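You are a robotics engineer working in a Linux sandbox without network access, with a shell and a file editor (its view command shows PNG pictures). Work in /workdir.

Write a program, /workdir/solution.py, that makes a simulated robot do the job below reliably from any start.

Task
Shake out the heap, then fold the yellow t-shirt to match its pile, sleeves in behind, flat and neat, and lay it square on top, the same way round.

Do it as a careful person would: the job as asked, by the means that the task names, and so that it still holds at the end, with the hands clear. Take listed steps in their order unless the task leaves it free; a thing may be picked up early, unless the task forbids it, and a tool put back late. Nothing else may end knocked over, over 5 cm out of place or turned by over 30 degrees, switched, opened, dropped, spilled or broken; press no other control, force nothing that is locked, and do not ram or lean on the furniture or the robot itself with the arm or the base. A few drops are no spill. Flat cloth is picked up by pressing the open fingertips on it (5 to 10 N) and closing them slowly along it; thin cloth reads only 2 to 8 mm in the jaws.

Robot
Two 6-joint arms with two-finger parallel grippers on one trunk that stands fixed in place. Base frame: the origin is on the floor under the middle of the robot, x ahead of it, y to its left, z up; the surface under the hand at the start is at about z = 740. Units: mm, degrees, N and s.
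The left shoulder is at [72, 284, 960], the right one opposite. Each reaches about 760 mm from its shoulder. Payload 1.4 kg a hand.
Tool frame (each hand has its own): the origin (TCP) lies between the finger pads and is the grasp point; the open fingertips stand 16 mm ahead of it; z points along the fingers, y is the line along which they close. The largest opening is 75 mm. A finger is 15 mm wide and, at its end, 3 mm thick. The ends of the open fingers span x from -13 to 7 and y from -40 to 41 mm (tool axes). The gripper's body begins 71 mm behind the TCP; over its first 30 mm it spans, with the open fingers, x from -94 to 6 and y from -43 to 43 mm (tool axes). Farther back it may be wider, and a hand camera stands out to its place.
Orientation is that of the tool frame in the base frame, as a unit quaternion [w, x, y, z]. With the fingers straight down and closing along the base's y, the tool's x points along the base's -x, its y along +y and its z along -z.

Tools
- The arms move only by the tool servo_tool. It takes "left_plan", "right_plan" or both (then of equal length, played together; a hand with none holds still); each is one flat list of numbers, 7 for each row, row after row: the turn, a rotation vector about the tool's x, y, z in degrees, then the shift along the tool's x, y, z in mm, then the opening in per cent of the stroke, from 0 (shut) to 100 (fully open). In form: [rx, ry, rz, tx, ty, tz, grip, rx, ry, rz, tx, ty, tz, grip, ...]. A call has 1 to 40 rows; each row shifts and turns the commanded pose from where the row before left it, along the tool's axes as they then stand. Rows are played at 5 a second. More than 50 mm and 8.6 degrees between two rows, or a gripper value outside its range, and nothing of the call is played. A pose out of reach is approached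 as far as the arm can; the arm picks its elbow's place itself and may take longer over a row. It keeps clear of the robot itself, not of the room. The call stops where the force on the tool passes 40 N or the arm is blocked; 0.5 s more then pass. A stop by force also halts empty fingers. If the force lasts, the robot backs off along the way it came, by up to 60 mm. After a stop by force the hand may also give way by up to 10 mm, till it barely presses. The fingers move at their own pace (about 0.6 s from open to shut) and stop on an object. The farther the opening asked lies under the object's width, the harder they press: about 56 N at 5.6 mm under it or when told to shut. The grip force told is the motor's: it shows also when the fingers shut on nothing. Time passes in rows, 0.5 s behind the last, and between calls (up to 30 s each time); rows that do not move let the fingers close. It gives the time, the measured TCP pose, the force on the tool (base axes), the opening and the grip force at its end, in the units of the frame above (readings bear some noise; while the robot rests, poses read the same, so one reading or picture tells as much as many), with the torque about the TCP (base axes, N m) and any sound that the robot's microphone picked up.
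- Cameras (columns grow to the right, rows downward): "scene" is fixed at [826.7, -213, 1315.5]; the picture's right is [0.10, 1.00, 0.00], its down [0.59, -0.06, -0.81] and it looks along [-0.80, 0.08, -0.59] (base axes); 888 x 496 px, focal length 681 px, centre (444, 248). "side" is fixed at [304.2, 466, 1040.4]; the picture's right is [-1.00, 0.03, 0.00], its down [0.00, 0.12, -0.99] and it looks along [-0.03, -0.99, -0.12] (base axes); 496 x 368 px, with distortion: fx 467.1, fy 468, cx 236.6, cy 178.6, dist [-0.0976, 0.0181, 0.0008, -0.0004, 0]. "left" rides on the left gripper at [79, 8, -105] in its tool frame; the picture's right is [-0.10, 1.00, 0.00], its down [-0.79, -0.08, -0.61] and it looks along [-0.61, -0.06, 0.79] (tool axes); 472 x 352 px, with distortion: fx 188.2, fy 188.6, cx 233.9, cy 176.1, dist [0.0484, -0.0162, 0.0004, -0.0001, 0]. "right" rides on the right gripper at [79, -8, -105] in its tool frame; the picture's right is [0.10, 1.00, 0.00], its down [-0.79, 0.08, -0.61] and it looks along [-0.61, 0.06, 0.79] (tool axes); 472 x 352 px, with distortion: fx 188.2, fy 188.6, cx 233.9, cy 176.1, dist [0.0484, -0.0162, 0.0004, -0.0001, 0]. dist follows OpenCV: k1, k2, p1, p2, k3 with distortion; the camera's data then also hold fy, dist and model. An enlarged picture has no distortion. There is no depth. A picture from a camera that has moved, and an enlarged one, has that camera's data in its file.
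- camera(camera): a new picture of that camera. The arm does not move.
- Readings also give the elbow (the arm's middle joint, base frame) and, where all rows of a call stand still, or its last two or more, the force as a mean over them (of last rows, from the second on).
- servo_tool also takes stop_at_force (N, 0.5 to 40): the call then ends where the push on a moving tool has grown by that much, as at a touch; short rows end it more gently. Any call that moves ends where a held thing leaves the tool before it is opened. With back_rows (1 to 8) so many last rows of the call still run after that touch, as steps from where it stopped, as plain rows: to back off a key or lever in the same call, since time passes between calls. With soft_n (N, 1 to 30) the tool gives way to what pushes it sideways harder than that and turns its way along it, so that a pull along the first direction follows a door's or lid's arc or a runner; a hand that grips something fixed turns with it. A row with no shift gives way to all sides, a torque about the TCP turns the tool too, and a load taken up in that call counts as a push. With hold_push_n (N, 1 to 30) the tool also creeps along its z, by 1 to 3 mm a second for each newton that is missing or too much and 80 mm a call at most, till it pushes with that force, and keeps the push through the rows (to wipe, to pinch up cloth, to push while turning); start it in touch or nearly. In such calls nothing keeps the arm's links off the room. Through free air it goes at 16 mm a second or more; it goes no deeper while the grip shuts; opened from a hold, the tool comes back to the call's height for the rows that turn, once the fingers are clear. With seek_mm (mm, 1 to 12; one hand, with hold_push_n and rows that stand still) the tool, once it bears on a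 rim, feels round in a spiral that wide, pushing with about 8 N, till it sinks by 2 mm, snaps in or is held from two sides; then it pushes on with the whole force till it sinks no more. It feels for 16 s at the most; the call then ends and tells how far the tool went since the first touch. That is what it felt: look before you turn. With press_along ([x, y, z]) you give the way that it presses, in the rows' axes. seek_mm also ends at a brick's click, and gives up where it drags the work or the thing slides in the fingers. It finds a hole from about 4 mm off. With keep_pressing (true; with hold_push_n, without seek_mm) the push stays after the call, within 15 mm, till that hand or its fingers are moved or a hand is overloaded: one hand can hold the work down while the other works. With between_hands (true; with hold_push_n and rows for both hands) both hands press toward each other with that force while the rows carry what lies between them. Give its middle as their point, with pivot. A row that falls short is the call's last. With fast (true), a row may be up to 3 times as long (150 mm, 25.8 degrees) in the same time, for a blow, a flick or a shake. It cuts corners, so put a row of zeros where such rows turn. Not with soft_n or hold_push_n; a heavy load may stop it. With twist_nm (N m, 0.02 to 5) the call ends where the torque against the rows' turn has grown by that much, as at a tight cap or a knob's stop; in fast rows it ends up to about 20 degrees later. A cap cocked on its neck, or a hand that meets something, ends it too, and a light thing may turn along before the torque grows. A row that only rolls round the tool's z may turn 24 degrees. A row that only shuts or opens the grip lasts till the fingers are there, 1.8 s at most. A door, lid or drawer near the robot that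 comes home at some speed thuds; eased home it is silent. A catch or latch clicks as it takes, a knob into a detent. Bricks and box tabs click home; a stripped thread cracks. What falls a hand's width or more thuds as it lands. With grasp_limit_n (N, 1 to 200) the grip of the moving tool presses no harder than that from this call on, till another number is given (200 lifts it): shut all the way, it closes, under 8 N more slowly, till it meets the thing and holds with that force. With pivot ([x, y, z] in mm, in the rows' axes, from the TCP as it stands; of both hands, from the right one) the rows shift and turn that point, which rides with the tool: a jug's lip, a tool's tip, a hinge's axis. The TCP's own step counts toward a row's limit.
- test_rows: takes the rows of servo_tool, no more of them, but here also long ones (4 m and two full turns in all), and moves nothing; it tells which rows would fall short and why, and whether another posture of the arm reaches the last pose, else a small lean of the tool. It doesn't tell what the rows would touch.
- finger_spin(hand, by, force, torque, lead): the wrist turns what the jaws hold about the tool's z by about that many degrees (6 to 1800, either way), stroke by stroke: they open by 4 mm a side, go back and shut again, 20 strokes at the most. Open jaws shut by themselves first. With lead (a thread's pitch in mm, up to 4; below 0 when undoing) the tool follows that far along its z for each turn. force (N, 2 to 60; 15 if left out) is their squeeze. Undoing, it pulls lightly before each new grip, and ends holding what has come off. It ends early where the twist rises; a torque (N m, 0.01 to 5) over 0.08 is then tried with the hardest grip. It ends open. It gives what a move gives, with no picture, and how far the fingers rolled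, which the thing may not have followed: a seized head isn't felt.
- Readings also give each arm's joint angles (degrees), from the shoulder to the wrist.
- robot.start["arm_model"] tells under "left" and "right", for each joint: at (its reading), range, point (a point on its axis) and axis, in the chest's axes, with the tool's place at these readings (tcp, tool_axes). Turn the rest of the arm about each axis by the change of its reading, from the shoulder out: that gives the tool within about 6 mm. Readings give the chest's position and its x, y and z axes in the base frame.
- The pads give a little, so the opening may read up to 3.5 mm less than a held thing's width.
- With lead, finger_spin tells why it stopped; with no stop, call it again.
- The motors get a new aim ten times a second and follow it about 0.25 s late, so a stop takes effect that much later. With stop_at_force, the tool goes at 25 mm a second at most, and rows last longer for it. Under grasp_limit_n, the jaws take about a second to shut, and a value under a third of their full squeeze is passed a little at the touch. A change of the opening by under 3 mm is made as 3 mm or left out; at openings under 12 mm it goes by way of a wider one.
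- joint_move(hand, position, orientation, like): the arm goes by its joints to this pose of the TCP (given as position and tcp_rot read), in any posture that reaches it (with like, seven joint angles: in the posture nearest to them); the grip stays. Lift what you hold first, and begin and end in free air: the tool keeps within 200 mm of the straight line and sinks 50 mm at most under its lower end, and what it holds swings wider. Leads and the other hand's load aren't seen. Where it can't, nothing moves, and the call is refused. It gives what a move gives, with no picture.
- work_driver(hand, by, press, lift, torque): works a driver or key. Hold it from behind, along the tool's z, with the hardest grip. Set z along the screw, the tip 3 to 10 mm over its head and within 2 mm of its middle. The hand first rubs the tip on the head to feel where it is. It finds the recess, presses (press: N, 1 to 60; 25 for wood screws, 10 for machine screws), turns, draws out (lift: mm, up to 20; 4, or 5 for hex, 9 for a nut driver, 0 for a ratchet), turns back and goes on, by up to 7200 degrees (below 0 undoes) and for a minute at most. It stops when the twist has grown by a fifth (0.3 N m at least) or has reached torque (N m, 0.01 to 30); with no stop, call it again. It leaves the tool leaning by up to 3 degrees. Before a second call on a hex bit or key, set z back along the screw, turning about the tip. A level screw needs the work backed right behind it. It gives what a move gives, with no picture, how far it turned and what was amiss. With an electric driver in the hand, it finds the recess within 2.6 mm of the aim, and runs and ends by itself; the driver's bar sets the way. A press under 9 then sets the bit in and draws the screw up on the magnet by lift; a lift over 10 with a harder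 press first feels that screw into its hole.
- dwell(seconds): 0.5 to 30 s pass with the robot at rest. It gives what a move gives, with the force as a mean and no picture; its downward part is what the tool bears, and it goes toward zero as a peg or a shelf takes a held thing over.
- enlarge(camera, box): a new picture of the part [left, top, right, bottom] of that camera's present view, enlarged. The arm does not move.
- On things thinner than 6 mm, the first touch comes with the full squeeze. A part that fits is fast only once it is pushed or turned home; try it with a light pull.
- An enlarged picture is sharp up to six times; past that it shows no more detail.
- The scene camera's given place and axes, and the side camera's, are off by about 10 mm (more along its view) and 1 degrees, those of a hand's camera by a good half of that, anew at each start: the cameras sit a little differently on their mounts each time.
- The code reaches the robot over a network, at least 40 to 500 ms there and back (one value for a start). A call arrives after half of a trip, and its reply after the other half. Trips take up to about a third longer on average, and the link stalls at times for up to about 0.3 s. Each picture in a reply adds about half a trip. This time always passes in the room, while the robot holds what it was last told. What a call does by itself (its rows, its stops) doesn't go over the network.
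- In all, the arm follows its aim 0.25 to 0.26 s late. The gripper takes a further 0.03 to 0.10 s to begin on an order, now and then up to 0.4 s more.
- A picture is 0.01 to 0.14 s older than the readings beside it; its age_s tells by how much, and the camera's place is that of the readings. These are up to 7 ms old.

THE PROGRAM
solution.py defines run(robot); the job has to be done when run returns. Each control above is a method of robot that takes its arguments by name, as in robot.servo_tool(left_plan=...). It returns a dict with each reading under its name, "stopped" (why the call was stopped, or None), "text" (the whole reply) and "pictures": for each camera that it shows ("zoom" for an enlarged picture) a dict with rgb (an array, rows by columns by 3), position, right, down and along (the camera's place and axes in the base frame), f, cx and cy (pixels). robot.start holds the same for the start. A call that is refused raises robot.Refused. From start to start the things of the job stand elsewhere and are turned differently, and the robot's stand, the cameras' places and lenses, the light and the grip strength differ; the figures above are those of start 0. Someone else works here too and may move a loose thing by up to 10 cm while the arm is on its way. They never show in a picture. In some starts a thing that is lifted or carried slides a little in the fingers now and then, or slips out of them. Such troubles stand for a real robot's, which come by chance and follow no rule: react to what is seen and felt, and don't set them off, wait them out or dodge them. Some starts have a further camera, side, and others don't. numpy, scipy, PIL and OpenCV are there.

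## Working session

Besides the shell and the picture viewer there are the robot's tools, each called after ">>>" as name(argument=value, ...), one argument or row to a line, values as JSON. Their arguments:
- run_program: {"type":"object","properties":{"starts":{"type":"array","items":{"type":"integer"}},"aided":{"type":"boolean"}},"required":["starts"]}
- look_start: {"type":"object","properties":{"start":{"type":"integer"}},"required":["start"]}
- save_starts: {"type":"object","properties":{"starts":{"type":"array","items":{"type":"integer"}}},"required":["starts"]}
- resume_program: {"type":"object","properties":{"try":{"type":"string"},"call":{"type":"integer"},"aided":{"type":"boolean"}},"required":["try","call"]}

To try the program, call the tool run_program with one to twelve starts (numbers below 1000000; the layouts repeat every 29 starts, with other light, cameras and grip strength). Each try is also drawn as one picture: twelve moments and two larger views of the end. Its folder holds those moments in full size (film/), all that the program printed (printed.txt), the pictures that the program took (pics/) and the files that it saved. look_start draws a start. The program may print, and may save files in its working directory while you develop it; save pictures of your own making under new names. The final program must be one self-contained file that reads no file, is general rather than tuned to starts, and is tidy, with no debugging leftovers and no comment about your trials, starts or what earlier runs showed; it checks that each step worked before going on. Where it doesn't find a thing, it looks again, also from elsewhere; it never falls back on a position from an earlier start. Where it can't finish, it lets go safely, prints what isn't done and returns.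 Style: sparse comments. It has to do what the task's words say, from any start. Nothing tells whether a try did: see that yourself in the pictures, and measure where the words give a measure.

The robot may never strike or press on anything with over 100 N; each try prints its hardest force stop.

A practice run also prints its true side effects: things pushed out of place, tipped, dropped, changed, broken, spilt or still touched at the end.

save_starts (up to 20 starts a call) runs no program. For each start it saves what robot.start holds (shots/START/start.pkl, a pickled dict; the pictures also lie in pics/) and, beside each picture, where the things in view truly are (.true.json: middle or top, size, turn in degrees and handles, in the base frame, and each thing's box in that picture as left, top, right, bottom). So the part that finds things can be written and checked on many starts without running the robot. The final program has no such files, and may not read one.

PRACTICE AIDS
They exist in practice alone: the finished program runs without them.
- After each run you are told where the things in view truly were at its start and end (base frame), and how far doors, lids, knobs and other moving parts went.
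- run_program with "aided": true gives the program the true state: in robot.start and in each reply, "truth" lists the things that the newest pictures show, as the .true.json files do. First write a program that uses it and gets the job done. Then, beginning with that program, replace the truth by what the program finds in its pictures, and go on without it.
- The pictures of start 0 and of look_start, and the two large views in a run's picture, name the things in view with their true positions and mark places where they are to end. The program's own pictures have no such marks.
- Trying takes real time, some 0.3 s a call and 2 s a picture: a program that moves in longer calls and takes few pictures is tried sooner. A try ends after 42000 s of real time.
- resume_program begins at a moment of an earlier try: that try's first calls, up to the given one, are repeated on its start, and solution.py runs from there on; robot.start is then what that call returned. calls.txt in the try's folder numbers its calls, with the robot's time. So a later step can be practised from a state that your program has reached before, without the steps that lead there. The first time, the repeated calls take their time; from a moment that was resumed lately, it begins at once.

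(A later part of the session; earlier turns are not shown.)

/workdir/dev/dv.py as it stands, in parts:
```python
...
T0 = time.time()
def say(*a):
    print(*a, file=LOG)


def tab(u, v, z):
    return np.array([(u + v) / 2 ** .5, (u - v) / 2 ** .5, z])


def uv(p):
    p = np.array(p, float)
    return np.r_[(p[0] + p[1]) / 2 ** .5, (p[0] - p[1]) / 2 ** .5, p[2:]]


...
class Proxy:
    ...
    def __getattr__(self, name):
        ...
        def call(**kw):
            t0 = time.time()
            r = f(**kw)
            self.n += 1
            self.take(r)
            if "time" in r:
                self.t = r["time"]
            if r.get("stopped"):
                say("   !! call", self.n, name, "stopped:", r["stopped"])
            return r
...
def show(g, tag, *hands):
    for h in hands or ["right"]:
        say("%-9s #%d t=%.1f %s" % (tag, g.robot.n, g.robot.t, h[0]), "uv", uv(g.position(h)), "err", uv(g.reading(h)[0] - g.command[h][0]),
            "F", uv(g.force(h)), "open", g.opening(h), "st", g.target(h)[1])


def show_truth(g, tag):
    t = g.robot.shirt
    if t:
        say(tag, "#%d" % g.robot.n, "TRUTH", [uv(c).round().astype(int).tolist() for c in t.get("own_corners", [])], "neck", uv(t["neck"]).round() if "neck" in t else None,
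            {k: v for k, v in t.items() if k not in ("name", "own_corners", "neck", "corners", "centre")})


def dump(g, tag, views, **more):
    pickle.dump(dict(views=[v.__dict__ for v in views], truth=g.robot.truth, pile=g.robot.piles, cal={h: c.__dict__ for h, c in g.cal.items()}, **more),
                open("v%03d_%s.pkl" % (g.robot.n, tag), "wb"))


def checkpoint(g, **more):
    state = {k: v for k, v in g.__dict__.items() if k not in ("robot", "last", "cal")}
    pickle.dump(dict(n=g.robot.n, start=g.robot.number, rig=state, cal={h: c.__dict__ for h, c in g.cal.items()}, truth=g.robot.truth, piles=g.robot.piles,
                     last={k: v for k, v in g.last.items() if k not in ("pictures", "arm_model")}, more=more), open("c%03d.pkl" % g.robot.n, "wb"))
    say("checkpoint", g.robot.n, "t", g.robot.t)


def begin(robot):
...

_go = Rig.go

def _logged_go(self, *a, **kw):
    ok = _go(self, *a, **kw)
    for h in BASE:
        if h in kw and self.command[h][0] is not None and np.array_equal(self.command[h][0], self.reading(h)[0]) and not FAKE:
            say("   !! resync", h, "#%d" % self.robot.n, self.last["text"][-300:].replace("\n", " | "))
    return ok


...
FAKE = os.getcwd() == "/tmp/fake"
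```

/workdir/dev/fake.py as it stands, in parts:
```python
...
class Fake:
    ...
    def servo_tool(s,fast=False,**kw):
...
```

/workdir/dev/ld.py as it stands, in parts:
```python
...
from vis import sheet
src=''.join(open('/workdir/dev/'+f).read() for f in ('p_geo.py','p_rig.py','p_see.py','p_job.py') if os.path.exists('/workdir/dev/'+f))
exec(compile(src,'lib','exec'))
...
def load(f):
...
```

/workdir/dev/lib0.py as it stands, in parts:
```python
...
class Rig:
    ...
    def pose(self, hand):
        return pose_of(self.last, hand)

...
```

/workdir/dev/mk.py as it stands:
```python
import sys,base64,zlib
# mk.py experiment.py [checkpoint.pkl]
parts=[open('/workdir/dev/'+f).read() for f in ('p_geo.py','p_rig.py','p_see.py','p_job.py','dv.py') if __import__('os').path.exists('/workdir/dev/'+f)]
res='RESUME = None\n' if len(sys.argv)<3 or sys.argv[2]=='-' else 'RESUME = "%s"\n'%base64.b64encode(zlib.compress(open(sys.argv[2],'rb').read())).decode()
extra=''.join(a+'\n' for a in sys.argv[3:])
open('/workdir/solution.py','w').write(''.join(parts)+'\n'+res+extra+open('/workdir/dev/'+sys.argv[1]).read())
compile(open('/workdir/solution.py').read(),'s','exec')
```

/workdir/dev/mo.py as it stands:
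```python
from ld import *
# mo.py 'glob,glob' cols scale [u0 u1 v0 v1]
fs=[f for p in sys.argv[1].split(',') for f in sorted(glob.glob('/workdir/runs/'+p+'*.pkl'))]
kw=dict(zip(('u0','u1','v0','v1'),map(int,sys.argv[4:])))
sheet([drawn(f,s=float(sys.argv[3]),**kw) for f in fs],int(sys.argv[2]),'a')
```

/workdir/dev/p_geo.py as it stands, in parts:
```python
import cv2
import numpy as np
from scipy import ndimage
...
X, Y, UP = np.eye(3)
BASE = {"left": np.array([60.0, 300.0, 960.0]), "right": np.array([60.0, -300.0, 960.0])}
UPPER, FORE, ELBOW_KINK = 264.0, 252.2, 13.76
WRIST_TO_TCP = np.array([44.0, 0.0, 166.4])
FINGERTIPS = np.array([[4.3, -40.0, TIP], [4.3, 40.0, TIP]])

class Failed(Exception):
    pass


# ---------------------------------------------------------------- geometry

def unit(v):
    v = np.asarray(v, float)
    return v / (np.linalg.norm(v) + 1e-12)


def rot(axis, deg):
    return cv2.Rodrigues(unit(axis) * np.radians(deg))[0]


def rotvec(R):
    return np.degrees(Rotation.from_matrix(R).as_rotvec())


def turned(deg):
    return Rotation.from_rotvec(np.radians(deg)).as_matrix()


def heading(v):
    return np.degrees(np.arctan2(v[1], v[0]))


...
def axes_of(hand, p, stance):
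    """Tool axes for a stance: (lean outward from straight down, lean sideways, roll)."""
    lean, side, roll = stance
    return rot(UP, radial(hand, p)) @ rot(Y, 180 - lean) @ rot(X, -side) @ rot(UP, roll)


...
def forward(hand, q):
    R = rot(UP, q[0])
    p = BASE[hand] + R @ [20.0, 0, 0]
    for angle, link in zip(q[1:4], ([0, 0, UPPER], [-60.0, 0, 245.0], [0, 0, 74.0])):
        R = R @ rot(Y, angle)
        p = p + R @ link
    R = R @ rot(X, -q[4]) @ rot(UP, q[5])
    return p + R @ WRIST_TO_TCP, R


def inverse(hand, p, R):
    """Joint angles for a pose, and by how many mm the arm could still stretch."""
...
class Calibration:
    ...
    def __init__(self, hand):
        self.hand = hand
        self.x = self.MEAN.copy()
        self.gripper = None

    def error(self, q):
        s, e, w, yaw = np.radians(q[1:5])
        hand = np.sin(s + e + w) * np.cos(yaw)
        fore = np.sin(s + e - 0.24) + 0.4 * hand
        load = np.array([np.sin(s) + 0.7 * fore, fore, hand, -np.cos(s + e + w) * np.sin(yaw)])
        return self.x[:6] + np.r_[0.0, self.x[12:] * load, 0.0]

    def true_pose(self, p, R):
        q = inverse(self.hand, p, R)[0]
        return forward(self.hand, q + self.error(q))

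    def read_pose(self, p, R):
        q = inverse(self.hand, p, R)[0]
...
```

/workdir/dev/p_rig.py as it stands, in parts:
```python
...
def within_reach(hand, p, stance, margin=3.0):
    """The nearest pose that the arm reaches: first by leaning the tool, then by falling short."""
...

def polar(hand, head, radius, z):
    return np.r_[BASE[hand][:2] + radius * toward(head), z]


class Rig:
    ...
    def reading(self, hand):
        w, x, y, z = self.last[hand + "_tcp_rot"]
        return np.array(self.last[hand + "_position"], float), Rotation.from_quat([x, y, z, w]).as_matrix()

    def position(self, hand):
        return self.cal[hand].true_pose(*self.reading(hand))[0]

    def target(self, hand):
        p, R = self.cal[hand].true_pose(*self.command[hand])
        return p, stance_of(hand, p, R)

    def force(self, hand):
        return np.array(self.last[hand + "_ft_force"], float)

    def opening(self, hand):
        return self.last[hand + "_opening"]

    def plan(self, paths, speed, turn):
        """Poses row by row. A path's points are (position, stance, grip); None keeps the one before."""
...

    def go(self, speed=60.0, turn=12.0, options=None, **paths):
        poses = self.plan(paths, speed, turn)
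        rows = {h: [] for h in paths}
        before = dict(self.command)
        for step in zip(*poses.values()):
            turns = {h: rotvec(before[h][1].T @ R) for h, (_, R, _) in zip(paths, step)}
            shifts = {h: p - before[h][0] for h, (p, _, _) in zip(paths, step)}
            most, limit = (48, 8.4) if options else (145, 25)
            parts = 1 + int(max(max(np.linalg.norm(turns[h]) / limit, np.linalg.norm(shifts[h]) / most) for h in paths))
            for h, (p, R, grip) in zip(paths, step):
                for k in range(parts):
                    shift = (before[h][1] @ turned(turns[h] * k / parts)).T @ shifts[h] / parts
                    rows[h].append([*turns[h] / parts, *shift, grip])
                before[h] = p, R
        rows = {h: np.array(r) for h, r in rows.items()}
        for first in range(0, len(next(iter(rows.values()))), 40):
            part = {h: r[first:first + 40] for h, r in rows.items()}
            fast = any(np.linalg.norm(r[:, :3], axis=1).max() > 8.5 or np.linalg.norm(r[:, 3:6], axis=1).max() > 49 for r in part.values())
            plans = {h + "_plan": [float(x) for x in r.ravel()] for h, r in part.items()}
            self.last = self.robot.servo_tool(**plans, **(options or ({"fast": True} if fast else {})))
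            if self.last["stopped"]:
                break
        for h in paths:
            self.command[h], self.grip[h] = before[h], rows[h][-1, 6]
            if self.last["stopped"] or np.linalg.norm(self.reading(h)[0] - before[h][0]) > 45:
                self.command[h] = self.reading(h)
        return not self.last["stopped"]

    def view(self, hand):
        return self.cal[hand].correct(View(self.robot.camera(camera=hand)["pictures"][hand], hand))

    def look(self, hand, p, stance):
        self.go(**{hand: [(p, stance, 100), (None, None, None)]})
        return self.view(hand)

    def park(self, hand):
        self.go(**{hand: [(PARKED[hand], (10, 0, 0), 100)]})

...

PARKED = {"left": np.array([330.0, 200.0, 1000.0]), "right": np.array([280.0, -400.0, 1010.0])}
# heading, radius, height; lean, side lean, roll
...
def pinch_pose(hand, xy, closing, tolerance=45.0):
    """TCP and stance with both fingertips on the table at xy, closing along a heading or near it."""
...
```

View /workdir/v/a.jpg

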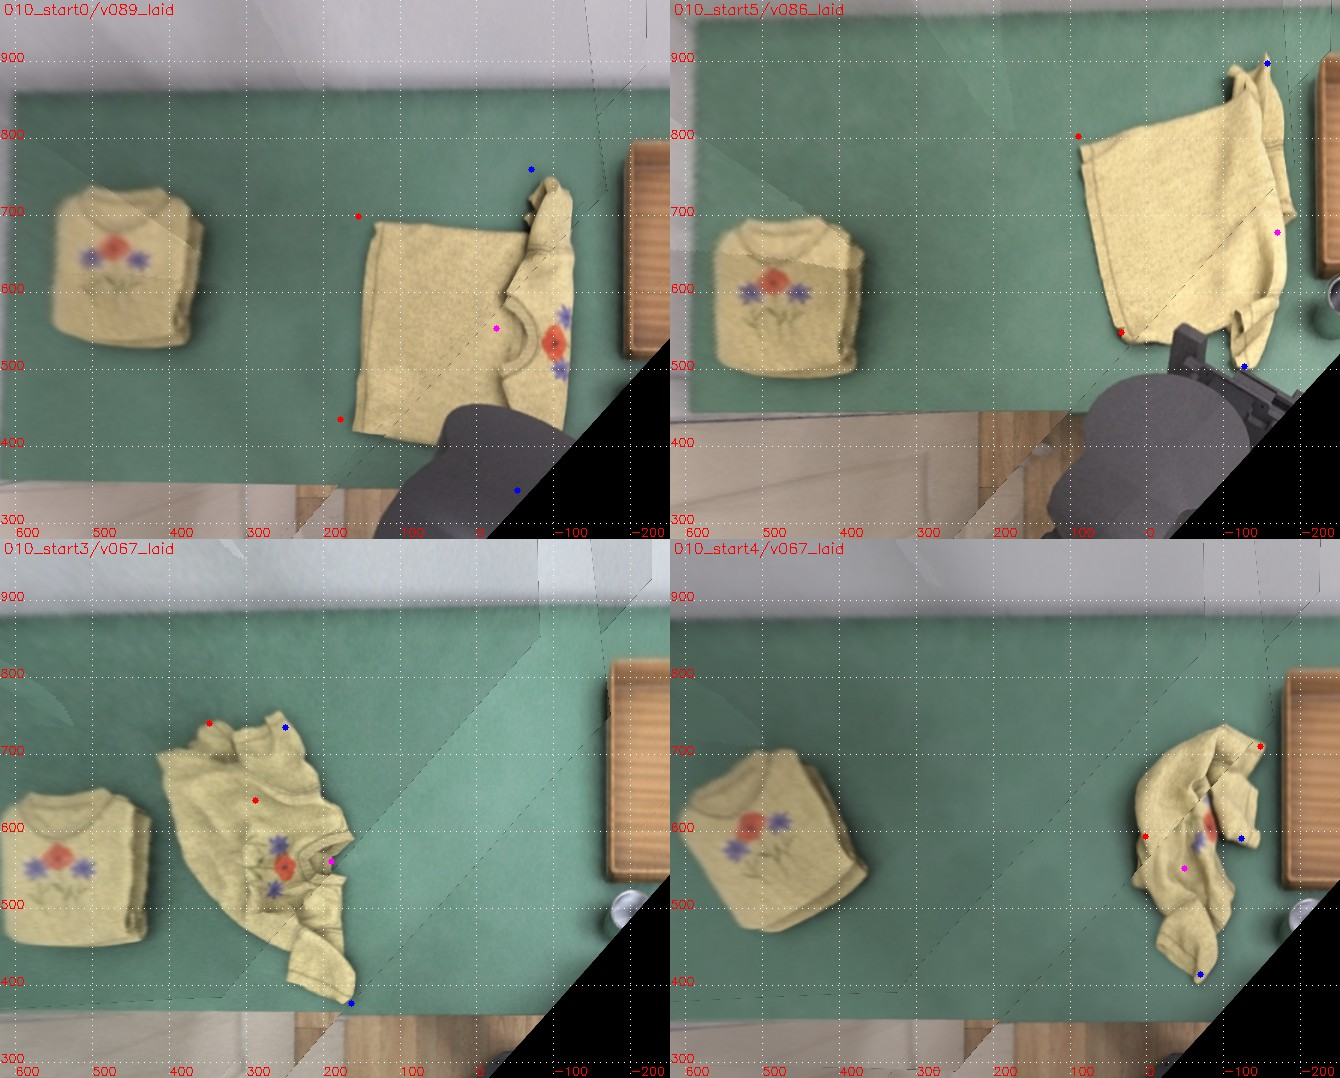

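```bash
cd /workdir/dev; python3 - <<'E'
s=open('p_geo.py').read()
s=s.replace('''        self.gripper = None

''','''        self.gripper = None
        self.touches = []
        self.height = np.array([4.5, 1.0])

    def raised(self, p):
        return UP * (self.height @ [1, np.hypot(*(p - BASE[self.hand])[:2]) / 100 - 4])

    def touched(self, p, error):
        """Refines the height from a touch of the table that was off by so much."""
        self.touches.append([1, np.hypot(*(p - BASE[self.hand])[:2]) / 100 - 4, self.raised(p)[2] - error])
        rows = np.vstack([self.touches, [0.5, 0, 0.5 * 4.5], [0, 1.5, 1.5]])
        self.height = np.linalg.lstsq(rows[:, :2], rows[:, 2], rcond=None)[0]

''')
s=s.replace('''        q = inverse(self.hand, p, R)[0]
        return forward(self.hand, q + self.error(q))''','''        q = inverse(self.hand, p, R)[0]
        p, R = forward(self.hand, q + self.error(q))
        return p + self.raised(p), R''')
s=s.replace('''        q = inverse(self.hand, p, R)[0]
        return forward(self.hand, q - self.error(q))''','''        q = inverse(self.hand, p - self.raised(p), R)[0]
        return forward(self.hand, q - self.error(q))''')
open('p_geo.py','w').write(s)
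s=open('dv.py').read()
s=s.replace('''self.last["text"][-300:].replace("\\n", " | "))''','''[l[:150] for l in self.last["text"].split("\\n") if "reach" in l or "leant" in l])''')
s+='''

LOOKS = [(220, 1030, 5), (300, 1140, 32), (400, 1005, 10), (480, 1000, 22)]


def survey(g, tag, head=-3):
    views = [g.look("right", polar("right", head, r, z), (lean, 0, 0)) for r, z, lean in LOOKS]
    dump(g, tag, views)
    show_truth(g, tag)
    checkpoint(g)
    return views


def T(u, v):
    return tab(u, v, 0)[:2]


def H(du, dv):
    return heading(T(du, dv))


def pinch(g, hand, xy, closing, opening=55, force=5.0, tol=45.0, height=0.0, lift=25):
    p, st = pinch_pose(hand, xy, closing, tol)
    p = p + UP * height
    floor = p[2]
    p0 = g.target(hand)[0]
    g.go(**{hand: [(np.r_[p0[:2], max(p0[2], p[2] + 100)], None, None), (np.r_[p[:2], p[2] + 100], st, opening), (p + UP * 20, st, None)]})
    free = g.force(hand)[2]
    p = p - (g.position(hand) - (p + UP * 20)) - UP * 6
    for k in range(6):
        g.go(speed=15, **{hand: [(p, st, None)]})
        show(g, "pressed", hand)
        if g.force(hand)[2] > force - 1.5:
            break
        p = p - UP * 6
    say("      touch error", g.position(hand)[2] - floor)
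    g.go(**{hand: [(p - UP * 2, st, opening * 0.75), (p, st, opening * 0.5), (p - UP * 2, st, opening * 0.25), (p, st, 0), (p - UP * 2, st, 0), (p, st, 0), (p + UP * (lift + 15), st, 0, 2)]})
    show(g, "pinched", hand)
    return g.opening(hand) > 1


def release(g, *hands, up=100):
    g.go(**{h: [(g.target(h)[0] + UP * 2, None, 30), (g.target(h)[0] + UP * 4, None, 60), (g.target(h)[0] + UP * 10, None, 60), (g.target(h)[0] + UP * up, None, 100)] for h in hands})
'''
open('dv.py','w').write(s)
E
cat > e11.py <<'E'


def run(robot):
    g, _ = begin(robot)
    say("resumed", time.time() - T0, robot.start["time"], time.ctime())
    L = g.position("left")
    g.go(left=[(L + unit(BASE["left"] - L) * 200 + UP * 60, (20, 0, 0), 100), (PARKED["left"], (10, 0, 0), 100)])
    survey(g, "start")
    pinch(g, "right", T(118, 674), H(1, 0), tol=30)
    pinch(g, "left", T(144, 431), H(1, 0), tol=30)
    L, R = g.position("left"), g.position("right")
    g.go(speed=45, left=[(L + tab(-60, 0, 150), None, None), (tab(120, 400, 1140), (50, 0, 0), None), (tab(215, 400, 1150), (50, 0, 0), None)],
         right=[(R + tab(-60, -10, 150), None, None), (tab(60, 630, 1140), (45, 0, 0), None), (tab(-20, 440, 1150), (40, 0, 0), None)])
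    show(g, "up", "left", "right")
    dump(g, "hung", [g.view("left"), g.view("right")])
    show_truth(g, "hung")
    checkpoint(g)
    say(time.ctime())
E
python3 mk.py e11.py ../runs/010_start0/c089.pkl && python3 fake.py 0 && cut -c1-150 /tmp/fake/log.txt | tail -12
```

```text
start 0 time 148.40000000000003
pressed   #102 t=136.0 r uv [118.  675.6 738.5] err [0. 0. 0.] F [0.  0.  6.1] open 41.25 st [ 8.2 -5.6 33.9]
      touch error -18.01760771234092
pinched   #103 t=138.2 r uv [118.  675.7 778.5] err [0. 0. 0.] F [0. 0. 0.] open 3 st [ 8.2 -5.6 33.9]
pressed   #105 t=142.0 l uv [144.  426.8 750.1] err [ 2.2 -1.  -2. ] F [0. 0. 0.] open 41.25 st [29.6  5.2 -9.1]
pressed   #106 t=142.8 l uv [144.  426.8 744.1] err [ 2.2 -1.  -2. ] F [0.  0.  4.4] open 41.25 st [29.6  5.2 -9.1]
      touch error -12.018580266856816
pinched   #107 t=145.0 l uv [144.  426.9 784.1] err [ 2.1 -0.9 -2. ] F [0. 0. 0.] open 3 st [29.6  5.2 -9.1]
up        #108 t=148.4 l uv [ 216.6  400.7 1148.3] err [ 1.6  0.7 -1.8] F [0. 0. 0.] open 3 st [59. -0. -0.]
up        #108 t=148.4 r uv [ -20.1  439.9 1150. ] err [0. 0. 0.] F [0. 0. 0.] open 3 st [40. -0. -0.]
hung #110 TRUTH [[177, 435, 742], [153, 698, 743], [-71, 760, 755], [-52, 342, 723]] neck [-25. 553. 746.] {'top_z': 770.0, 'lies_open': 0.71}
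checkpoint 110 t 148.40000000000003
Sat Jan  2 17:01:09 2027
```

>>> resume_program(
  try="010_start0",
  call=89,
  aided=true,
)

```text
start 0: the program ran to its end; ended at 156 s after 25 calls; force stops 3, the hardest at 44 N; side effects: none; picture: runs/011_start0/film.png
truly, at the start (base frame, mm): yellow t-shirt middle [401.0, -243.0, 773.0], its own corners (two of the hem, then the upper outer ends) [[326.0, -189.0, 750.0], [365.0, -263.0, 741.0], [410.0, -346.0, 745.0], [432.0, -153.0, 741.0]], the middle of its top edge [488.0, -274.0, 745.0], 21% lying open; steel pot middle [198.0, -467.0, 768.0], turned 135.0 degrees; brass sieve middle [136.0, -508.0, 764.0], turned 135.0 degrees; splash ring middle [98.0, -567.0, 747.0], turned 135.0 degrees; washer lid middle [19.0, -589.0, 750.0], turned 135.0 degrees; wooden caddy middle [251.0, -675.0, 756.0], turned -135.0 degrees
truly, at the end (base frame, mm): yellow t-shirt middle [432.0, -355.0, 747.0], its own corners (two of the hem, then the upper outer ends) [[559.0, -174.0, 742.0], [630.0, -430.0, 742.0], [448.0, -577.0, 755.0], [302.0, -186.0, 722.0]], the middle of its top edge [410.0, -366.0, 746.0], 73% lying open; steel pot middle [198.0, -467.0, 768.0], turned 135.0 degrees
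truly, parts that move: door turns from 0 (shut) to 100 (open) degrees: 0 at the start, 0 to 0 on the way, 0 at the end
```

```bash
cd /workdir/runs; cut -c1-250 011_start0/log.txt; tail -3 011_start0/calls.txt; cd ../dev; python3 mo.py '011_start0/*start' 1 1.3
```

```text
resumed 380.12467885017395 123.6 Sat Jan  2 17:07:47 2027
   !! resync left #90 ['left hand out of reach, approached as far as the arm can: row 1 (row 1: the arm would meet the other arm; short by 55.0 mm and 2.0 degrees)']
   !! resync right #97 ['right hand out of reach, approached as far as the arm can: row 1 (row 1: the arm would meet the other arm; short by 35.0 mm and 5.0 degrees)']
start #98 TRUTH [[177, 435, 742], [153, 698, 743], [-71, 760, 755], [-52, 342, 723]] neck [-25. 553. 746.] {'top_z': 770.0, 'lies_open': 0.71}
checkpoint 98 t 130.3
   !! resync right #99 ['right hand out of reach, approached as far as the arm can: row 2 (row 2: the arm would meet the other arm; short by 47.0 mm and 11.0 degrees)']
   !! resync right #100 ['right hand out of reach, approached as far as the arm can: row 9 (row 9: the arm would meet the other arm; short by 16.0 mm and 2.0 degrees)']
pressed   #100 t=134.1 r uv [105.6 606.4 908.7] err [0. 0. 0.] F [-0.4 -0.8  0.7] open 41.1 st [20.3 -1.1  6.7]
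   !! resync right #101 ['right hand out of reach, approached as far as the arm can: row 1 (row 1: the arm would meet the other arm; short by 13.0 mm and 2.0 degrees)']
pressed   #101 t=134.9 r uv [105.5 606.8 907. ] err [0. 0. 0.] F [0.  0.3 0.1] open 41.1 st [20.2 -1.1  6.7]
   !! resync right #102 ['right hand out of reach, approached as far as the arm can: row 1 (row 1: the arm would meet the other arm; short by 15.0 mm and 2.0 degrees)']
pressed   #102 t=135.8 r uv [105.5 606.8 907. ] err [0. 0. 0.] F [1.2 0.1 0.3] open 41.1 st [20.2 -1.1  6.7]
   !! resync right #103 ['right hand out of reach, approached as far as the arm can: row 1 (row 1: the arm would meet the other arm; short by 14.0 mm and 2.0 degrees)']
pressed   #103 t=136.7 r uv [105.5 606.8 907. ] err [0. 0. 0.] F [-0.3  0.3  0. ] open 41.1 st [20.2 -1.1  6.7]
   !! resync right #104 ['right hand out of reach, approached as far as the arm can: row 1 (row 1: the arm would meet the other arm; short by 16.0 mm and 2.0 degrees)']
pressed   #104 t=137.6 r uv [105.5 606.8 907. ] err [0. 0. 0.] F [0.1 1.1 0.7] open 41.1 st [20.2 -1.1  6.7]
   !! resync right #105 ['right hand out of reach, approached as far as the arm can: row 1 (row 1: the arm would meet the other arm; short by 14.0 mm and 2.0 degrees)']
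pressed   #105 t=138.5 r uv [105.5 606.8 907. ] err [0. 0. 0.] F [ 0.1 -1.4  1. ] open 41.1 st [20.2 -1.1  6.7]
      touch error 150.47381476220153
   !! resync right #106 ['right hand out of reach, approached as far as the arm can: row 1 (row 1: the arm would meet the other arm; short by 54.0 mm and 6.0 degrees)']
pinched   #106 t=139.7 r uv [105.5 606.8 907. ] err [0. 0. 0.] F [-0.4  0.2 -0.2] open 41.1 st [20.2 -1.1  6.7]
   !! call 107 servo_tool stopped: stopped in row 1 (right hand): the arm was blocked (arm near the other arm); the commanded pose is now the measured one
   !! resync left #107 []
   !! call 108 servo_tool stopped: stopped in row 26 (left hand): the force on the tool passed its limit at 40 N (the readings are from after the stop); the commanded pose is now the measured one
   !! resync left #108 []
pressed   #108 t=146.3 l uv [242.  498.5 753.1] err [0. 0. 0.] F [-0.1 -4.4  2.8] open 41.1 st [52.7  3.7 -7.5]
   !! call 109 servo_tool stopped: stopped in row 8 (left hand): the force on the tool passed its limit at 40 N (the readings are from after the stop); the commanded pose is now the measured one
   !! resync left #109 []
pressed   #109 t=148.8 l uv [295.9 534.1 753.8] err [0. 0. 0.] F [ 0.3 -0.7  1.2] open 41.1 st [ 55.2   3.6 -12.4]
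   !! resync left #110 []
pressed   #110 t=150.7 l uv [299.5 536.1 749.3] err [0. 0. 0.] F [ -6.8 -10.3  19.3] open 41.1 st [ 55.4   2.9 -12. ]
      touch error -6.8480771335134705
   !! call 111 servo_tool stopped: stopped in row 3 (left hand): the force on the tool passed its limit at 44 N (the readings are from after the stop); the commanded pose is now the measured one
   !! resync left #111 ['left hand out of reach, approached as far as the arm can: row 3 (row 3: the arm is stretched; short by 4.0 mm and 0.0 degrees)']
pinched   #111 t=151.9 l uv [302.7 532.  751.2] err [0. 0. 0.] F [-1.1 -6.4  6. ] open 21.0 st [ 54.    2.1 -14.3]
up        #112 t=155.8 l uv [ 202.2  399.7 1130.6] err [-12.8   0.4 -19.2] F [-0.4  2.8  0.5] open 0.0 st [59. -0. -0.]
up        #112 t=155.8 r uv [ -19.9  442.4 1151.6] err [0.  2.5 1.8] F [-1.  -0.3  0.2] open 0.0 st [40. -0. -0.]
hung #114 TRUTH [[272, 518, 742], [141, 750, 742], [-91, 725, 755], [82, 345, 722]] neck [ 31. 549. 746.] {'top_z': 769.0, 'lies_open': 0.73}
checkpoint 114 t 155.8
Sat Jan  2 17:08:35 2027
112 155.8 s servo_tool
113 156.0 s camera
114 156.2 s camera
```

View /workdir/v/a.jpg

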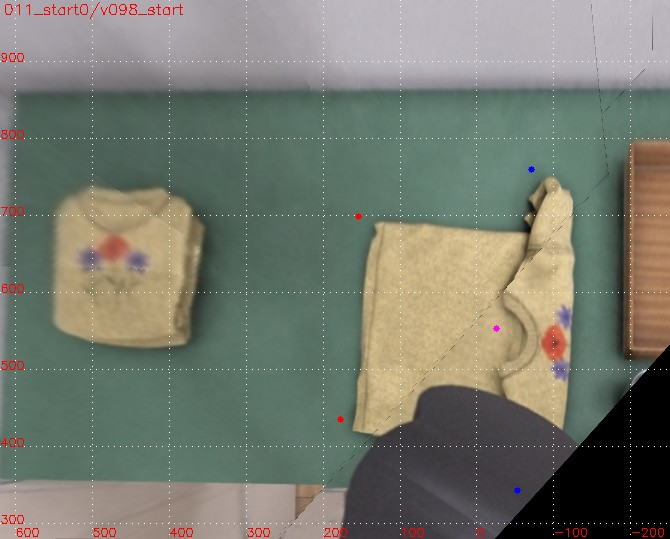

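```bash
cd /workdir/dev; cat > e12.py <<'E'


def rows_for(g, paths):
    poses = g.plan(paths, 20, 6)
    out = {}
    for h, ps in poses.items():
        p0, R0 = g.command[h]
        out[h] = []
        for p, R, grip in ps:
            out[h].append([*rotvec(R0.T @ R), *(R0.T @ (p - p0)), 100])
            p0, R0 = p, R
    return poses, out


def run(robot):
    g, _ = begin(robot)
    rng = np.random.default_rng(g.robot.number)
    g.park("left"); g.park("right")
    res = []
    for k in range(70):
        while True:
            R = tab(rng.uniform(-120, 300), rng.uniform(380, 800), rng.choice([770, 850, 1000, 1130]))
            if k % 2:
                L = tab(rng.uniform(-150, 150), rng.uniform(330, 520), R[2] if k % 4 == 1 else rng.choice([770, 1000, 1130]))
            else:
                L = R + np.r_[rng.uniform(-60, 60, 2), 0]
            if np.linalg.norm((L - BASE["left"])[:2]) < 700:
                break
        paths = {"left": [(L, (rng.uniform(20, 60), 0, rng.uniform(-60, 60) * (k % 3 == 0)), 100)], "right": [(R, (rng.uniform(0, 30), 0, rng.uniform(-100, 100) * (k % 3 == 0)), 100)]}
        poses, rows = rows_for(g, paths)
        r = robot.test_rows(**{h + "_plan": [float(x) for row in rows[h][:40] for x in row] for h in rows})
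        res.append((poses, r["text"]))
        if k < 5:
            say(len(rows["left"]), r["text"])
    pickle.dump(res, open("guard.pkl", "wb"))
E
python3 mk.py e12.py
```

```text
(no output)
```

>>> run_program(
  starts=[0,3],
)

```text
start 0: the program ran to its end; ended at 15 s after 72 calls; force stops 0; side effects: none; picture: runs/012_start0/film.png
truly, at the start (base frame, mm): yellow t-shirt middle [401.0, -243.0, 773.0], its own corners (two of the hem, then the upper outer ends) [[326.0, -189.0, 750.0], [365.0, -263.0, 741.0], [410.0, -346.0, 745.0], [432.0, -153.0, 741.0]], the middle of its top edge [488.0, -274.0, 745.0], 21% lying open; steel pot middle [198.0, -467.0, 768.0], turned 135.0 degrees; brass sieve middle [136.0, -508.0, 764.0], turned 135.0 degrees; splash ring middle [98.0, -567.0, 747.0], turned 135.0 degrees; washer lid middle [19.0, -589.0, 750.0], turned 135.0 degrees; wooden caddy middle [251.0, -675.0, 756.0], turned -135.0 degrees
truly, at the end (base frame, mm): yellow t-shirt middle [401.0, -243.0, 773.0], its own corners (two of the hem, then the upper outer ends) [[326.0, -189.0, 750.0], [365.0, -263.0, 741.0], [410.0, -346.0, 745.0], [432.0, -153.0, 741.0]], the middle of its top edge [488.0, -274.0, 745.0], 21% lying open; steel pot middle [198.0, -467.0, 768.0], turned 135.0 degrees; brass sieve middle [136.0, -508.0, 764.0], turned 135.0 degrees; splash ring middle [98.0, -567.0, 747.0], turned 135.0 degrees; door middle [475.0, 546.0, 999.0], turned to 0.0 degrees (shut 0.0, open 100.0); wooden caddy middle [251.0, -675.0, 756.0], turned -135.0 degrees; washer lid middle [19.0, -589.0, 750.0], turned 135.0 degrees
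truly, parts that move: door turns from 0 (shut) to 100 (open) degrees: 0 at the start, 0 to 0 on the way, 0 at the end

start 3: the program ran to its end; ended at 14 s after 72 calls; force stops 0; side effects: none; picture: runs/012_start3/film.png
truly, at the start (base frame, mm): yellow t-shirt middle [398.0, -245.0, 773.0], its own corners (two of the hem, then the upper outer ends) [[473.0, -299.0, 750.0], [434.0, -225.0, 741.0], [389.0, -142.0, 745.0], [367.0, -335.0, 741.0]], the middle of its top edge [311.0, -214.0, 745.0], 21% lying open; steel pot middle [198.0, -467.0, 768.0], turned 135.0 degrees; door middle [475.0, 546.0, 999.0], turned to 0.0 degrees (shut 0.0, open 100.0); brass sieve middle [136.0, -508.0, 764.0], turned 135.0 degrees; door lever middle [679.0, 342.0, 1021.0], turned to -0.0 degrees (shut 0.0, open 40.0); splash ring middle [98.0, -567.0, 747.0], turned 135.0 degrees; washer lid middle [19.0, -589.0, 750.0], turned 135.0 degrees; wooden caddy middle [251.0, -675.0, 756.0], turned -135.0 degrees
truly, at the end (base frame, mm): yellow t-shirt middle [398.0, -245.0, 773.0], its own corners (two of the hem, then the upper outer ends) [[473.0, -299.0, 750.0], [434.0, -225.0, 741.0], [389.0, -142.0, 745.0], [367.0, -335.0, 741.0]], the middle of its top edge [311.0, -214.0, 745.0], 21% lying open; steel pot middle [198.0, -467.0, 768.0], turned 135.0 degrees; brass sieve middle [136.0, -508.0, 764.0], turned 135.0 degrees; splash ring middle [98.0, -567.0, 747.0], turned 135.0 degrees; wooden caddy middle [251.0, -675.0, 756.0], turned -135.0 degrees; door middle [475.0, 546.0, 999.0], turned to 0.0 degrees (shut 0.0, open 100.0); door lever middle [679.0, 342.0, 1021.0], turned to -0.0 degrees (shut 0.0, open 40.0); washer lid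 middle [19.0, -589.0, 750.0], turned 135.0 degrees
truly, parts that move: door turns from 0 (shut) to 100 (open) degrees: 0 at the start, 0 to 0 on the way, 0 at the end; door lever turns from 0 (shut) to 40 (open) degrees: -0 at the start, -0 to -0 on the way, -0 at the end
```

```bash
cd /workdir/runs; cut -c1-700 012_start0/log.txt
```

```text
22 every row is in reach
23 every row is in reach
24 left hand would fall short: row 24 (row 24: the arm would meet the other arm; short by 7.0 mm and 1.0 degrees; another posture of the arm reaches the last pose)
26 every row is in reach
24 every row is in reach
```

```bash
cd /workdir/dev; cat > t_guard.py <<'E'
from ld import *
import re
res=[r for s in (0,3) for r in pickle.load(open('../runs/012_start%d/guard.pkl'%s,'rb'))]
def links(hand,p,R):
    q=inverse(hand,p,R)[0]
    M=rot(UP,q[0]); pts=[BASE[hand]-[0,0,70],BASE[hand]+M@[20.,0,0]]
    for a,l in zip(q[1:4],([0,0,UPPER],[-60.,0,245.],[0,0,74.])):
        M=M@rot(Y,a); pts.append(pts[-1]+M@l)
    pts+= [p+R@[-44,0,-90],p,p+R@[-44,0,-90],p+R@[79,0,-105]]
    pts=np.array(pts)
    return np.array([a+(b-a)*t for a,b in zip(pts,pts[1:]) for t in np.linspace(0,1,8)])
names=['base','upper','fore','wrist','body','fing','fing','cam']
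def gap(L,R):
    D=np.linalg.norm(links('left',*L[:2])[:,None]-links('right',*R[:2])[None],axis=2)
    i,j=np.unravel_index(D.argmin(),D.shape); return D.min(),names[i//8],names[j//8]
park={h:(PARKED[h],axes_of(h,PARKED[h],(10,0,0))) for h in BASE}
ok=[];bad=[]
for poses,text in res:
    m=re.findall(r'(left|right) hand would fall short: [^(]*\(row (\d+): the arm would meet the other',text)
    if not m:
        ok.append((min(gap(l,r)[0] for l,r in zip(poses['left'][-6:],poses['right'][-6:])),min(gap(l,park['right'])[0] for l in poses['left'][-6:])))
    else:
        for h,n in m:
            n=int(n)-1
            bad.append((h,n,gap(poses['left'][n],poses['right'][n]),gap(poses['left'][n],park['right']) if h=='left' else gap(park['left'],poses['right'][n])))
print(len(ok),np.sort(np.array(ok),0)[:15].T)
for b in bad[:40]: print(b[0],b[1],round(b[2][0]),b[2][1:],'| vs parked',round(b[3][0]),b[3][1:])
print(len(bad))
E
python3 t_guard.py
```

```text
95 [[  2.9   3.8   5.1   6.    6.6   8.    8.1   8.2  12.7  13.2  13.4  14.2  21.5  23.1  24.4]
 [ 34.5  58.1  61.1  66.1  70.1  71.5  74.6  80.1  91.5 100.3 108.9 112.1 114.9 121.6 122.4]]
left 23 25 ('fing', 'fing') | vs parked 152 ('fing', 'fing')
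left 25 26 ('body', 'cam') | vs parked 242 ('body', 'fing')
left 26 113 ('fing', 'upper') | vs parked 90 ('fing', 'cam')
right 27 100 ('body', 'upper') | vs parked 571 ('fing', 'base')
left 19 26 ('fing', 'fing') | vs parked 363 ('fing', 'body')
left 23 29 ('fing', 'fing') | vs parked 182 ('body', 'fing')
right 24 20 ('fing', 'fing') | vs parked 403 ('fing', 'cam')
left 22 38 ('fing', 'fing') | vs parked 200 ('body', 'fing')
right 23 15 ('fing', 'fing') | vs parked 467 ('fing', 'body')
right 22 19 ('fing', 'fing') | vs parked 390 ('fing', 'fore')
left 25 105 ('body', 'fore') | vs parked 111 ('fing', 'fing')
right 25 105 ('body', 'fore') | vs parked 530 ('body', 'upper')
left 25 76 ('fing', 'fing') | vs parked 195 ('body', 'fing')
right 26 56 ('fing', 'fing') | vs parked 533 ('fing', 'fore')
left 25 56 ('fing', 'fing') | vs parked 304 ('cam', 'fing')
right 25 56 ('fing', 'fing') | vs parked 467 ('body', 'fore')
left 24 42 ('fing', 'fing') | vs parked 176 ('body', 'fing')
right 24 42 ('fing', 'fing') | vs parked 484 ('body', 'wrist')
left 24 69 ('body', 'fore') | vs parked 111 ('fing', 'cam')
right 24 69 ('body', 'fore') | vs parked 373 ('wrist', 'body')
left 23 76 ('fing', 'fing') | vs parked 176 ('body', 'fing')
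right 24 56 ('fing', 'body') | vs parked 504 ('body', 'wrist')
left 18 34 ('fing', 'fing') | vs parked 323 ('fing', 'fing')
right 18 34 ('fing', 'fing') | vs parked 360 ('body', 'body')
left 21 8 ('body', 'cam') | vs parked 406 ('wrist', 'fing')
left 24 67 ('fing', 'fing') | vs parked 226 ('body', 'fing')
right 25 50 ('body', 'fing') | vs parked 473 ('body', 'wrist')
left 17 22 ('fing', 'fing') | vs parked 289 ('fing', 'fing')
right 17 22 ('fing', 'fing') | vs parked 346 ('body', 'body')
left 21 5 ('fing', 'fing') | vs parked 334 ('body', 'fing')
right 20 20 ('fing', 'fing') | vs parked 358 ('fing', 'fore')
left 20 69 ('fing', 'body') | vs parked 243 ('fing', 'body')
right 20 69 ('fing', 'body') | vs parked 436 ('body', 'body')
left 20 80 ('fing', 'fing') | vs parked 279 ('body', 'fing')
right 20 80 ('fing', 'fing') | vs parked 413 ('body', 'fore')
left 23 72 ('fing', 'upper') | vs parked 130 ('fing', 'upper')
right 24 51 ('fing', 'upper') | vs parked 510 ('body', 'fore')
left 28 95 ('fing', 'upper') | vs parked 64 ('fing', 'cam')
right 28 95 ('fing', 'upper') | vs parked 575 ('fing', 'base')
left 20 14 ('body', 'cam') | vs parked 258 ('body', 'fing')
80
```

```bash
cd /workdir/dev; python3 - <<'E'
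s=open('p_rig.py').read()
a=s.index('    def go(self'); b=s.index('    def view(self')
s=s[:a]+'''    def go(self, speed=60.0, turn=12.0, **paths):
        """Moves one or both hands; raises Stopped if the motion is cut short."""
        rows, poses = {h: [] for h in paths}, {h: [self.command[h]] for h in paths}
        for step in zip(*self.plan(paths, speed, turn).values()):
            now = {**self.command, **{h: pose[:2] for h, pose in zip(paths, step)}}
            if gap(now) < min(CLEARANCE, gap(self.command) - 5):
                raise Stopped("the arms would come too close")
            turns = {h: rotvec(poses[h][-1][1].T @ now[h][1]) for h in paths}
            shifts = {h: now[h][0] - poses[h][-1][0] for h in paths}
            parts = 1 + int(max(max(np.linalg.norm(turns[h]) / 25, np.linalg.norm(shifts[h]) / 145) for h in paths))
            for h, (_, _, grip) in zip(paths, step):
                for _ in range(parts):
                    p, R = poses[h][-1]
                    rows[h].append([*turns[h] / parts, *(R.T @ shifts[h] / parts), grip])
                    poses[h].append((p + shifts[h] / parts, R @ turned(turns[h] / parts)))
        for first in range(0, len(next(iter(rows.values()))), 40):
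            part = {h: np.array(r[first:first + 40]) for h, r in rows.items()}
            every = np.vstack(list(part.values()))
            fast = np.linalg.norm(every[:, :3], axis=1).max() > 8.5 or np.linalg.norm(every[:, 3:6], axis=1).max() > 49
            self.last = self.robot.servo_tool(fast=bool(fast), **{h + "_plan": r.ravel().tolist() for h, r in part.items()})
            short = re.search(r"out of reach, approached as far as the arm can: row (\\d+)", self.last["text"])
            for h, r in part.items():
                done = min(int(short.group(1)), len(r)) if short else len(r)
                self.command[h], self.grip[h] = poses[h][first + done], r[done - 1, 6]
                if self.last["stopped"]:
                    self.command[h] = self.reading(h)
                    self.grip[h] = 0.0 if self.opening(h) < 12 else min(100.0, self.opening(h) / 0.75)
            if short or self.last["stopped"]:
                raise Stopped(self.last["stopped"] or "a pose was out of reach")

'''+s[b:]
s=s.replace('''def polar(hand''','''def skeleton(hand, p, R):
    q = inverse(hand, p, R)[0]
    M = rot(UP, q[0])
    joints = [BASE[hand] - 70 * UP, BASE[hand] + 20 * M[:, 0]]
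    for angle, link in zip(q[1:4], LINKS):
        M = M @ rot(Y, angle)
        joints.append(joints[-1] + M @ link)
    joints = np.array(joints + [p + R @ part for part in ([-44, 0, -90], [0, 0, -30], [-44, 0, -90], [55, 0, -105])])
    return np.linspace(joints[:-1], joints[1:], 8).reshape(-1, 3)


def gap(poses):
    left, right = (skeleton(h, *poses[h]) for h in BASE)
    return np.linalg.norm(left[:, None] - right, axis=2).min()


def polar(hand''')
s=s.replace('PARKED = {','CLEARANCE = 125.0\nPARKED = {')
open('p_rig.py','w').write(s)
s=open('p_geo.py').read()
s=s.replace("import cv2\n","import re\n\nimport cv2\n",1).replace('''class Failed(Exception):
    pass
''','''class Failed(Exception):
    pass


class Stopped(Failed):
    pass
''').replace("([0, 0, UPPER], [-60.0, 0, 245.0], [0, 0, 74.0])):","LINKS):").replace("WRIST_TO_TCP = ","LINKS = np.array([[0, 0, UPPER], [-60.0, 0, 245.0], [0, 0, 74.0]])\nWRIST_TO_TCP = ",1)
open('p_geo.py','w').write(s)
s=open('dv.py').read()
a=s.index('_go = Rig.go'); b=s.index('FAKE = ')
s=s[:a]+s[b:]
s=s.replace('''            if r.get("stopped"):''','''            for l in r.get("text", "").split("\\n"):
                if "out of reach" in l or "leant" in l:
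                    say("   !! call", self.n, l[:170])
            if r.get("stopped"):''')
open('dv.py','w').write(s)
E
cat > t.py <<'E'
from ld import *
def P(h,u,v,z,st): p,st=within_reach(h,tab(u,v,z),st); return p,axes_of(h,p,st)
print(gap(dict(left=P('left',-66,328,820,(28,0,0)),right=P('right',-95,772,799,(11,0,0)))))
print(gap(dict(left=P('left',-112,440,821,(60,0,0)),right=P('right',-141,840,799,(26,0,0)))))
for v0 in (350,400,450):
  for dv in (30,90):
    print(v0,dv,[(u,round(gap(dict(left=P('left',u,v0+dv,770,(20,0,0)),right=P('right',u,v0+dv+250,770,(0,0,0)))))) for u in (50,0,-50,-100)])
E
python3 t.py
cat > e11.py <<'E'


def run(robot):
    g, _ = begin(robot)
    say("resumed", time.time() - T0, robot.start["time"], time.ctime())
    for h, p, st in (("right", polar("right", -45, 400, 1050), (25, 0, 0)), ("left", PARKED["left"], (10, 0, 0))):
        R = axes_of(h, p, st)
        if not FAKE:
            g.last = g.robot.joint_move(hand=h, position=p.tolist(), orientation=np.roll(Rotation.from_matrix(R).as_quat(), 1).tolist())
        g.command[h] = p, R
        show(g, "free", h)
    survey(g, "start")
    pinch(g, "right", T(118, 674), H(1, 0), tol=30)
    pinch(g, "left", T(144, 431), H(1, 0), tol=30)
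    L, R = g.position("left"), g.position("right")
    g.go(speed=45, left=[(L + tab(-30, 0, 150), None, None), (tab(160, 400, 1140), (50, 0, 0), None), (tab(235, 400, 1150), (50, 0, 0), None)],
         right=[(R + tab(-60, -10, 150), None, None), (tab(60, 620, 1140), (45, 0, 0), None), (tab(0, 440, 1150), (40, 0, 0), None)])
    show(g, "up", "left", "right")
    dump(g, "hung", [g.view("left"), g.view("right")])
    show_truth(g, "hung")
    checkpoint(g)
    say(time.ctime())
E
python3 mk.py e11.py ../runs/010_start0/c089.pkl
```

```text
108.63715652627698
118.54853255493283
350 30 [(50, 178), (0, 164), (-50, 141), (-100, 119)]
350 90 [(50, 174), (0, 174), (-50, 161), (-100, 146)]
400 30 [(50, 179), (0, 172), (-50, 157), (-100, 140)]
400 90 [(50, 201), (0, 187), (-50, 166), (-100, 152)]
450 30 [(50, 192), (0, 178), (-50, 167), (-100, 149)]
450 90 [(50, 214), (0, 197), (-50, 182), (-100, 169)]
```

>>> resume_program(
  try="010_start0",
  call=89,
  aided=true,
)

```text
start 0: the program ran to its end; ended at 153 s after 22 calls; force stops 0; side effects: tee is still touched; picture: runs/013_start0/film.png
truly, at the start (base frame, mm): yellow t-shirt middle [401.0, -243.0, 773.0], its own corners (two of the hem, then the upper outer ends) [[326.0, -189.0, 750.0], [365.0, -263.0, 741.0], [410.0, -346.0, 745.0], [432.0, -153.0, 741.0]], the middle of its top edge [488.0, -274.0, 745.0], 21% lying open; steel pot middle [198.0, -467.0, 768.0], turned 135.0 degrees; brass sieve middle [136.0, -508.0, 764.0], turned 135.0 degrees; splash ring middle [98.0, -567.0, 747.0], turned 135.0 degrees; washer lid middle [19.0, -589.0, 750.0], turned 135.0 degrees; wooden caddy middle [251.0, -675.0, 756.0], turned -135.0 degrees
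truly, at the end (base frame, mm): yellow t-shirt middle [413.0, -223.0, 977.0], its own corners (two of the hem, then the upper outer ends) [[465.0, -125.0, 1137.0], [356.0, -301.0, 1139.0], [401.0, -366.0, 873.0], [442.0, -87.0, 891.0]], the middle of its top edge [415.0, -210.0, 806.0], 18% lying open; steel pot middle [198.0, -467.0, 768.0], turned 135.0 degrees
truly, parts that move: door turns from 0 (shut) to 100 (open) degrees: 0 at the start, 0 to 0 on the way, 0 at the end; door lever turns from 0 (shut) to 40 (open) degrees: -0 at the start, -0 to -0 on the way, -0 at the end
```

```bash
cd /workdir/runs; cut -c1-200 013_start0/log.txt; cat 013_start0/printed.txt | tail -5
```

```text
resumed 0.023195505142211914 123.6 Sat Jan  2 17:13:49 2027
free      #90 t=125.0 r uv [-176.3  639.3 1040.1] err [-0.4  1.3  0.9] F [-0.8  1.1  0.1] open 75.0 st [19.2 -0.9 -4.5]
free      #91 t=126.6 l uv [367.9  94.6 997.4] err [ 2.4  2.4 -0.6] F [-0.3  0.6  0.1] open 60.3 st [ 8.5 -1.1 -2.2]
start #99 TRUTH [[177, 435, 742], [153, 698, 743], [-71, 760, 755], [-52, 342, 723]] neck [-25. 553. 746.] {'top_z': 770.0, 'lies_open': 0.71}
checkpoint 99 t 133.3
pressed   #101 t=136.8 r uv [119.5 675.4 753.9] err [ 6.6  1.8 13.1] F [-2.  -2.   1.7] open 41.7 st [ 8.2 -5.6 33.9]
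pressed   #102 t=137.7 r uv [119.5 675.4 753. ] err [ 6.4  1.6 18.3] F [0.7 0.6 5.6] open 41.7 st [ 8.2 -5.6 33.9]
      touch error -3.527762946078383
pinched   #103 t=140.0 r uv [111.  668.  760.6] err [ -1.6  -4.8 -15.3] F [ 1.5  1.3 -1.3] open 4.2 st [ 8.2 -5.6 33.9]
pressed   #105 t=144.6 l uv [143.4 433.4 757.7] err [ 0.3  6.2 15. ] F [ 0.7 -2.8  2.7] open 41.4 st [29.6  5.2 -9.1]
pressed   #106 t=145.4 l uv [142.7 434.8 757.4] err [-0.4  7.5 20.8] F [ 0.9 -1.2  3.5] open 41.4 st [29.6  5.2 -9.1]
pressed   #107 t=146.3 l uv [141.8 438.3 756.8] err [-1.2 10.9 26.3] F [ 0.5 -3.2  4. ] open 41.4 st [29.6  5.2 -9.1]
      touch error 0.6861288774369996
pinched   #108 t=148.6 l uv [143.1 426.4 762.5] err [-0.2 -0.3 -8.5] F [-0.8  4.   0. ] open 3.0 st [29.6  5.2 -9.1]
up        #109 t=152.3 l uv [ 224.6  398.2 1149.6] err [-10.4  -1.5  -0.5] F [-1.9 -1.5 -1.2] open 3.0 st [57.5 -0.  -0. ]
up        #109 t=152.3 r uv [   3.1  444.5 1147.5] err [ 3.   4.6 -1.9] F [2.3 0.3 0.5] open 4.2 st [40. -0. -0.]
hung #111 TRUTH [[240, 417, 1137], [39, 465, 1139], [18, 528, 869], [262, 376, 892]] neck [146. 439. 805.] {'top_z': 1164.0, 'lies_open': 0.17}
checkpoint 111 t 152.3
Sat Jan  2 17:17:05 2027
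```

```bash
cd /workdir/dev; cat >> dv.py <<'E'


def pair(u, z, vl, sep, lean=0, skew=0):
    return dict(left=(tab(u, vl, z), (lean, 0, 0), None), right=(tab(u + skew, vl + sep, z), (lean, 0, 0), None))


def both(*pts):
    return {h: [p[h] for p in pts] for h in BASE}


def stretch(g, u, z, vl, sep):
    for k in range(6):
        g.go(**both(pair(u, z, vl, sep, 40)))
        d = np.linalg.norm(g.position("left") - g.position("right"))
        say("   stretch", sep, d, uv(g.force("left") - g.force("right")))
        if sep - d > 20:
            return d - 0.4 * (sep - d - 8)
        sep += 50
    return d


def lay_u(g, sep, vl, ua=300, drop=350):
    top = 745 + drop
    g.go(speed=130, **both(*[pair(ua - 60, top + 90, vl, sep, 50), pair(ua - 60, top + 20, vl, sep, 50)] * 2))
    g.go(speed=45, **both(pair(ua + 25, top + 30, vl, sep), pair(ua - 10, top - 10, vl, sep), pair(ua - drop * .55, 745 + drop * .5, vl, sep), pair(ua - drop + 10, 785, vl, sep), pair(ua - drop, 768, vl, sep)))
    show(g, "laid", "left", "right")
    release(g, "left", "right", up=70)
    L = g.target("left")[0]
    g.go(left=[(tab(200, 350, 900), None, None), (PARKED["left"], (10, 0, 0), 100)])
E
cat > e14.py <<'E'


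def run(robot):
    g, _ = begin(robot)
    say("resumed", time.time() - T0, robot.start["time"], time.ctime())
    g.go(**both(pair(200, 1150, 430, 200, 40, -100)))
    sep = stretch(g, 240, 1150, 430, 230)
    lay_u(g, sep + 6, 430)
    survey(g, "laid")
    say(time.ctime())
E
python3 mk.py e14.py ../runs/013_start0/c111.pkl; python3 fake.py 0 | tail -3
```

```text
unreachable right [ 636.8 -675.6  796.3] (array([-33.7,  86.9,  13.8,  30.6,   1.5,   4.7]), np.float64(-1.0833642601658084))
unreachable right [ 636.5 -675.5  802.3] (array([-33.7,  86.3,  13.8,  31.2,   1.5,   4.7]), np.float64(-1.1814117020069261))
start 0 time 175.10000000000008
```

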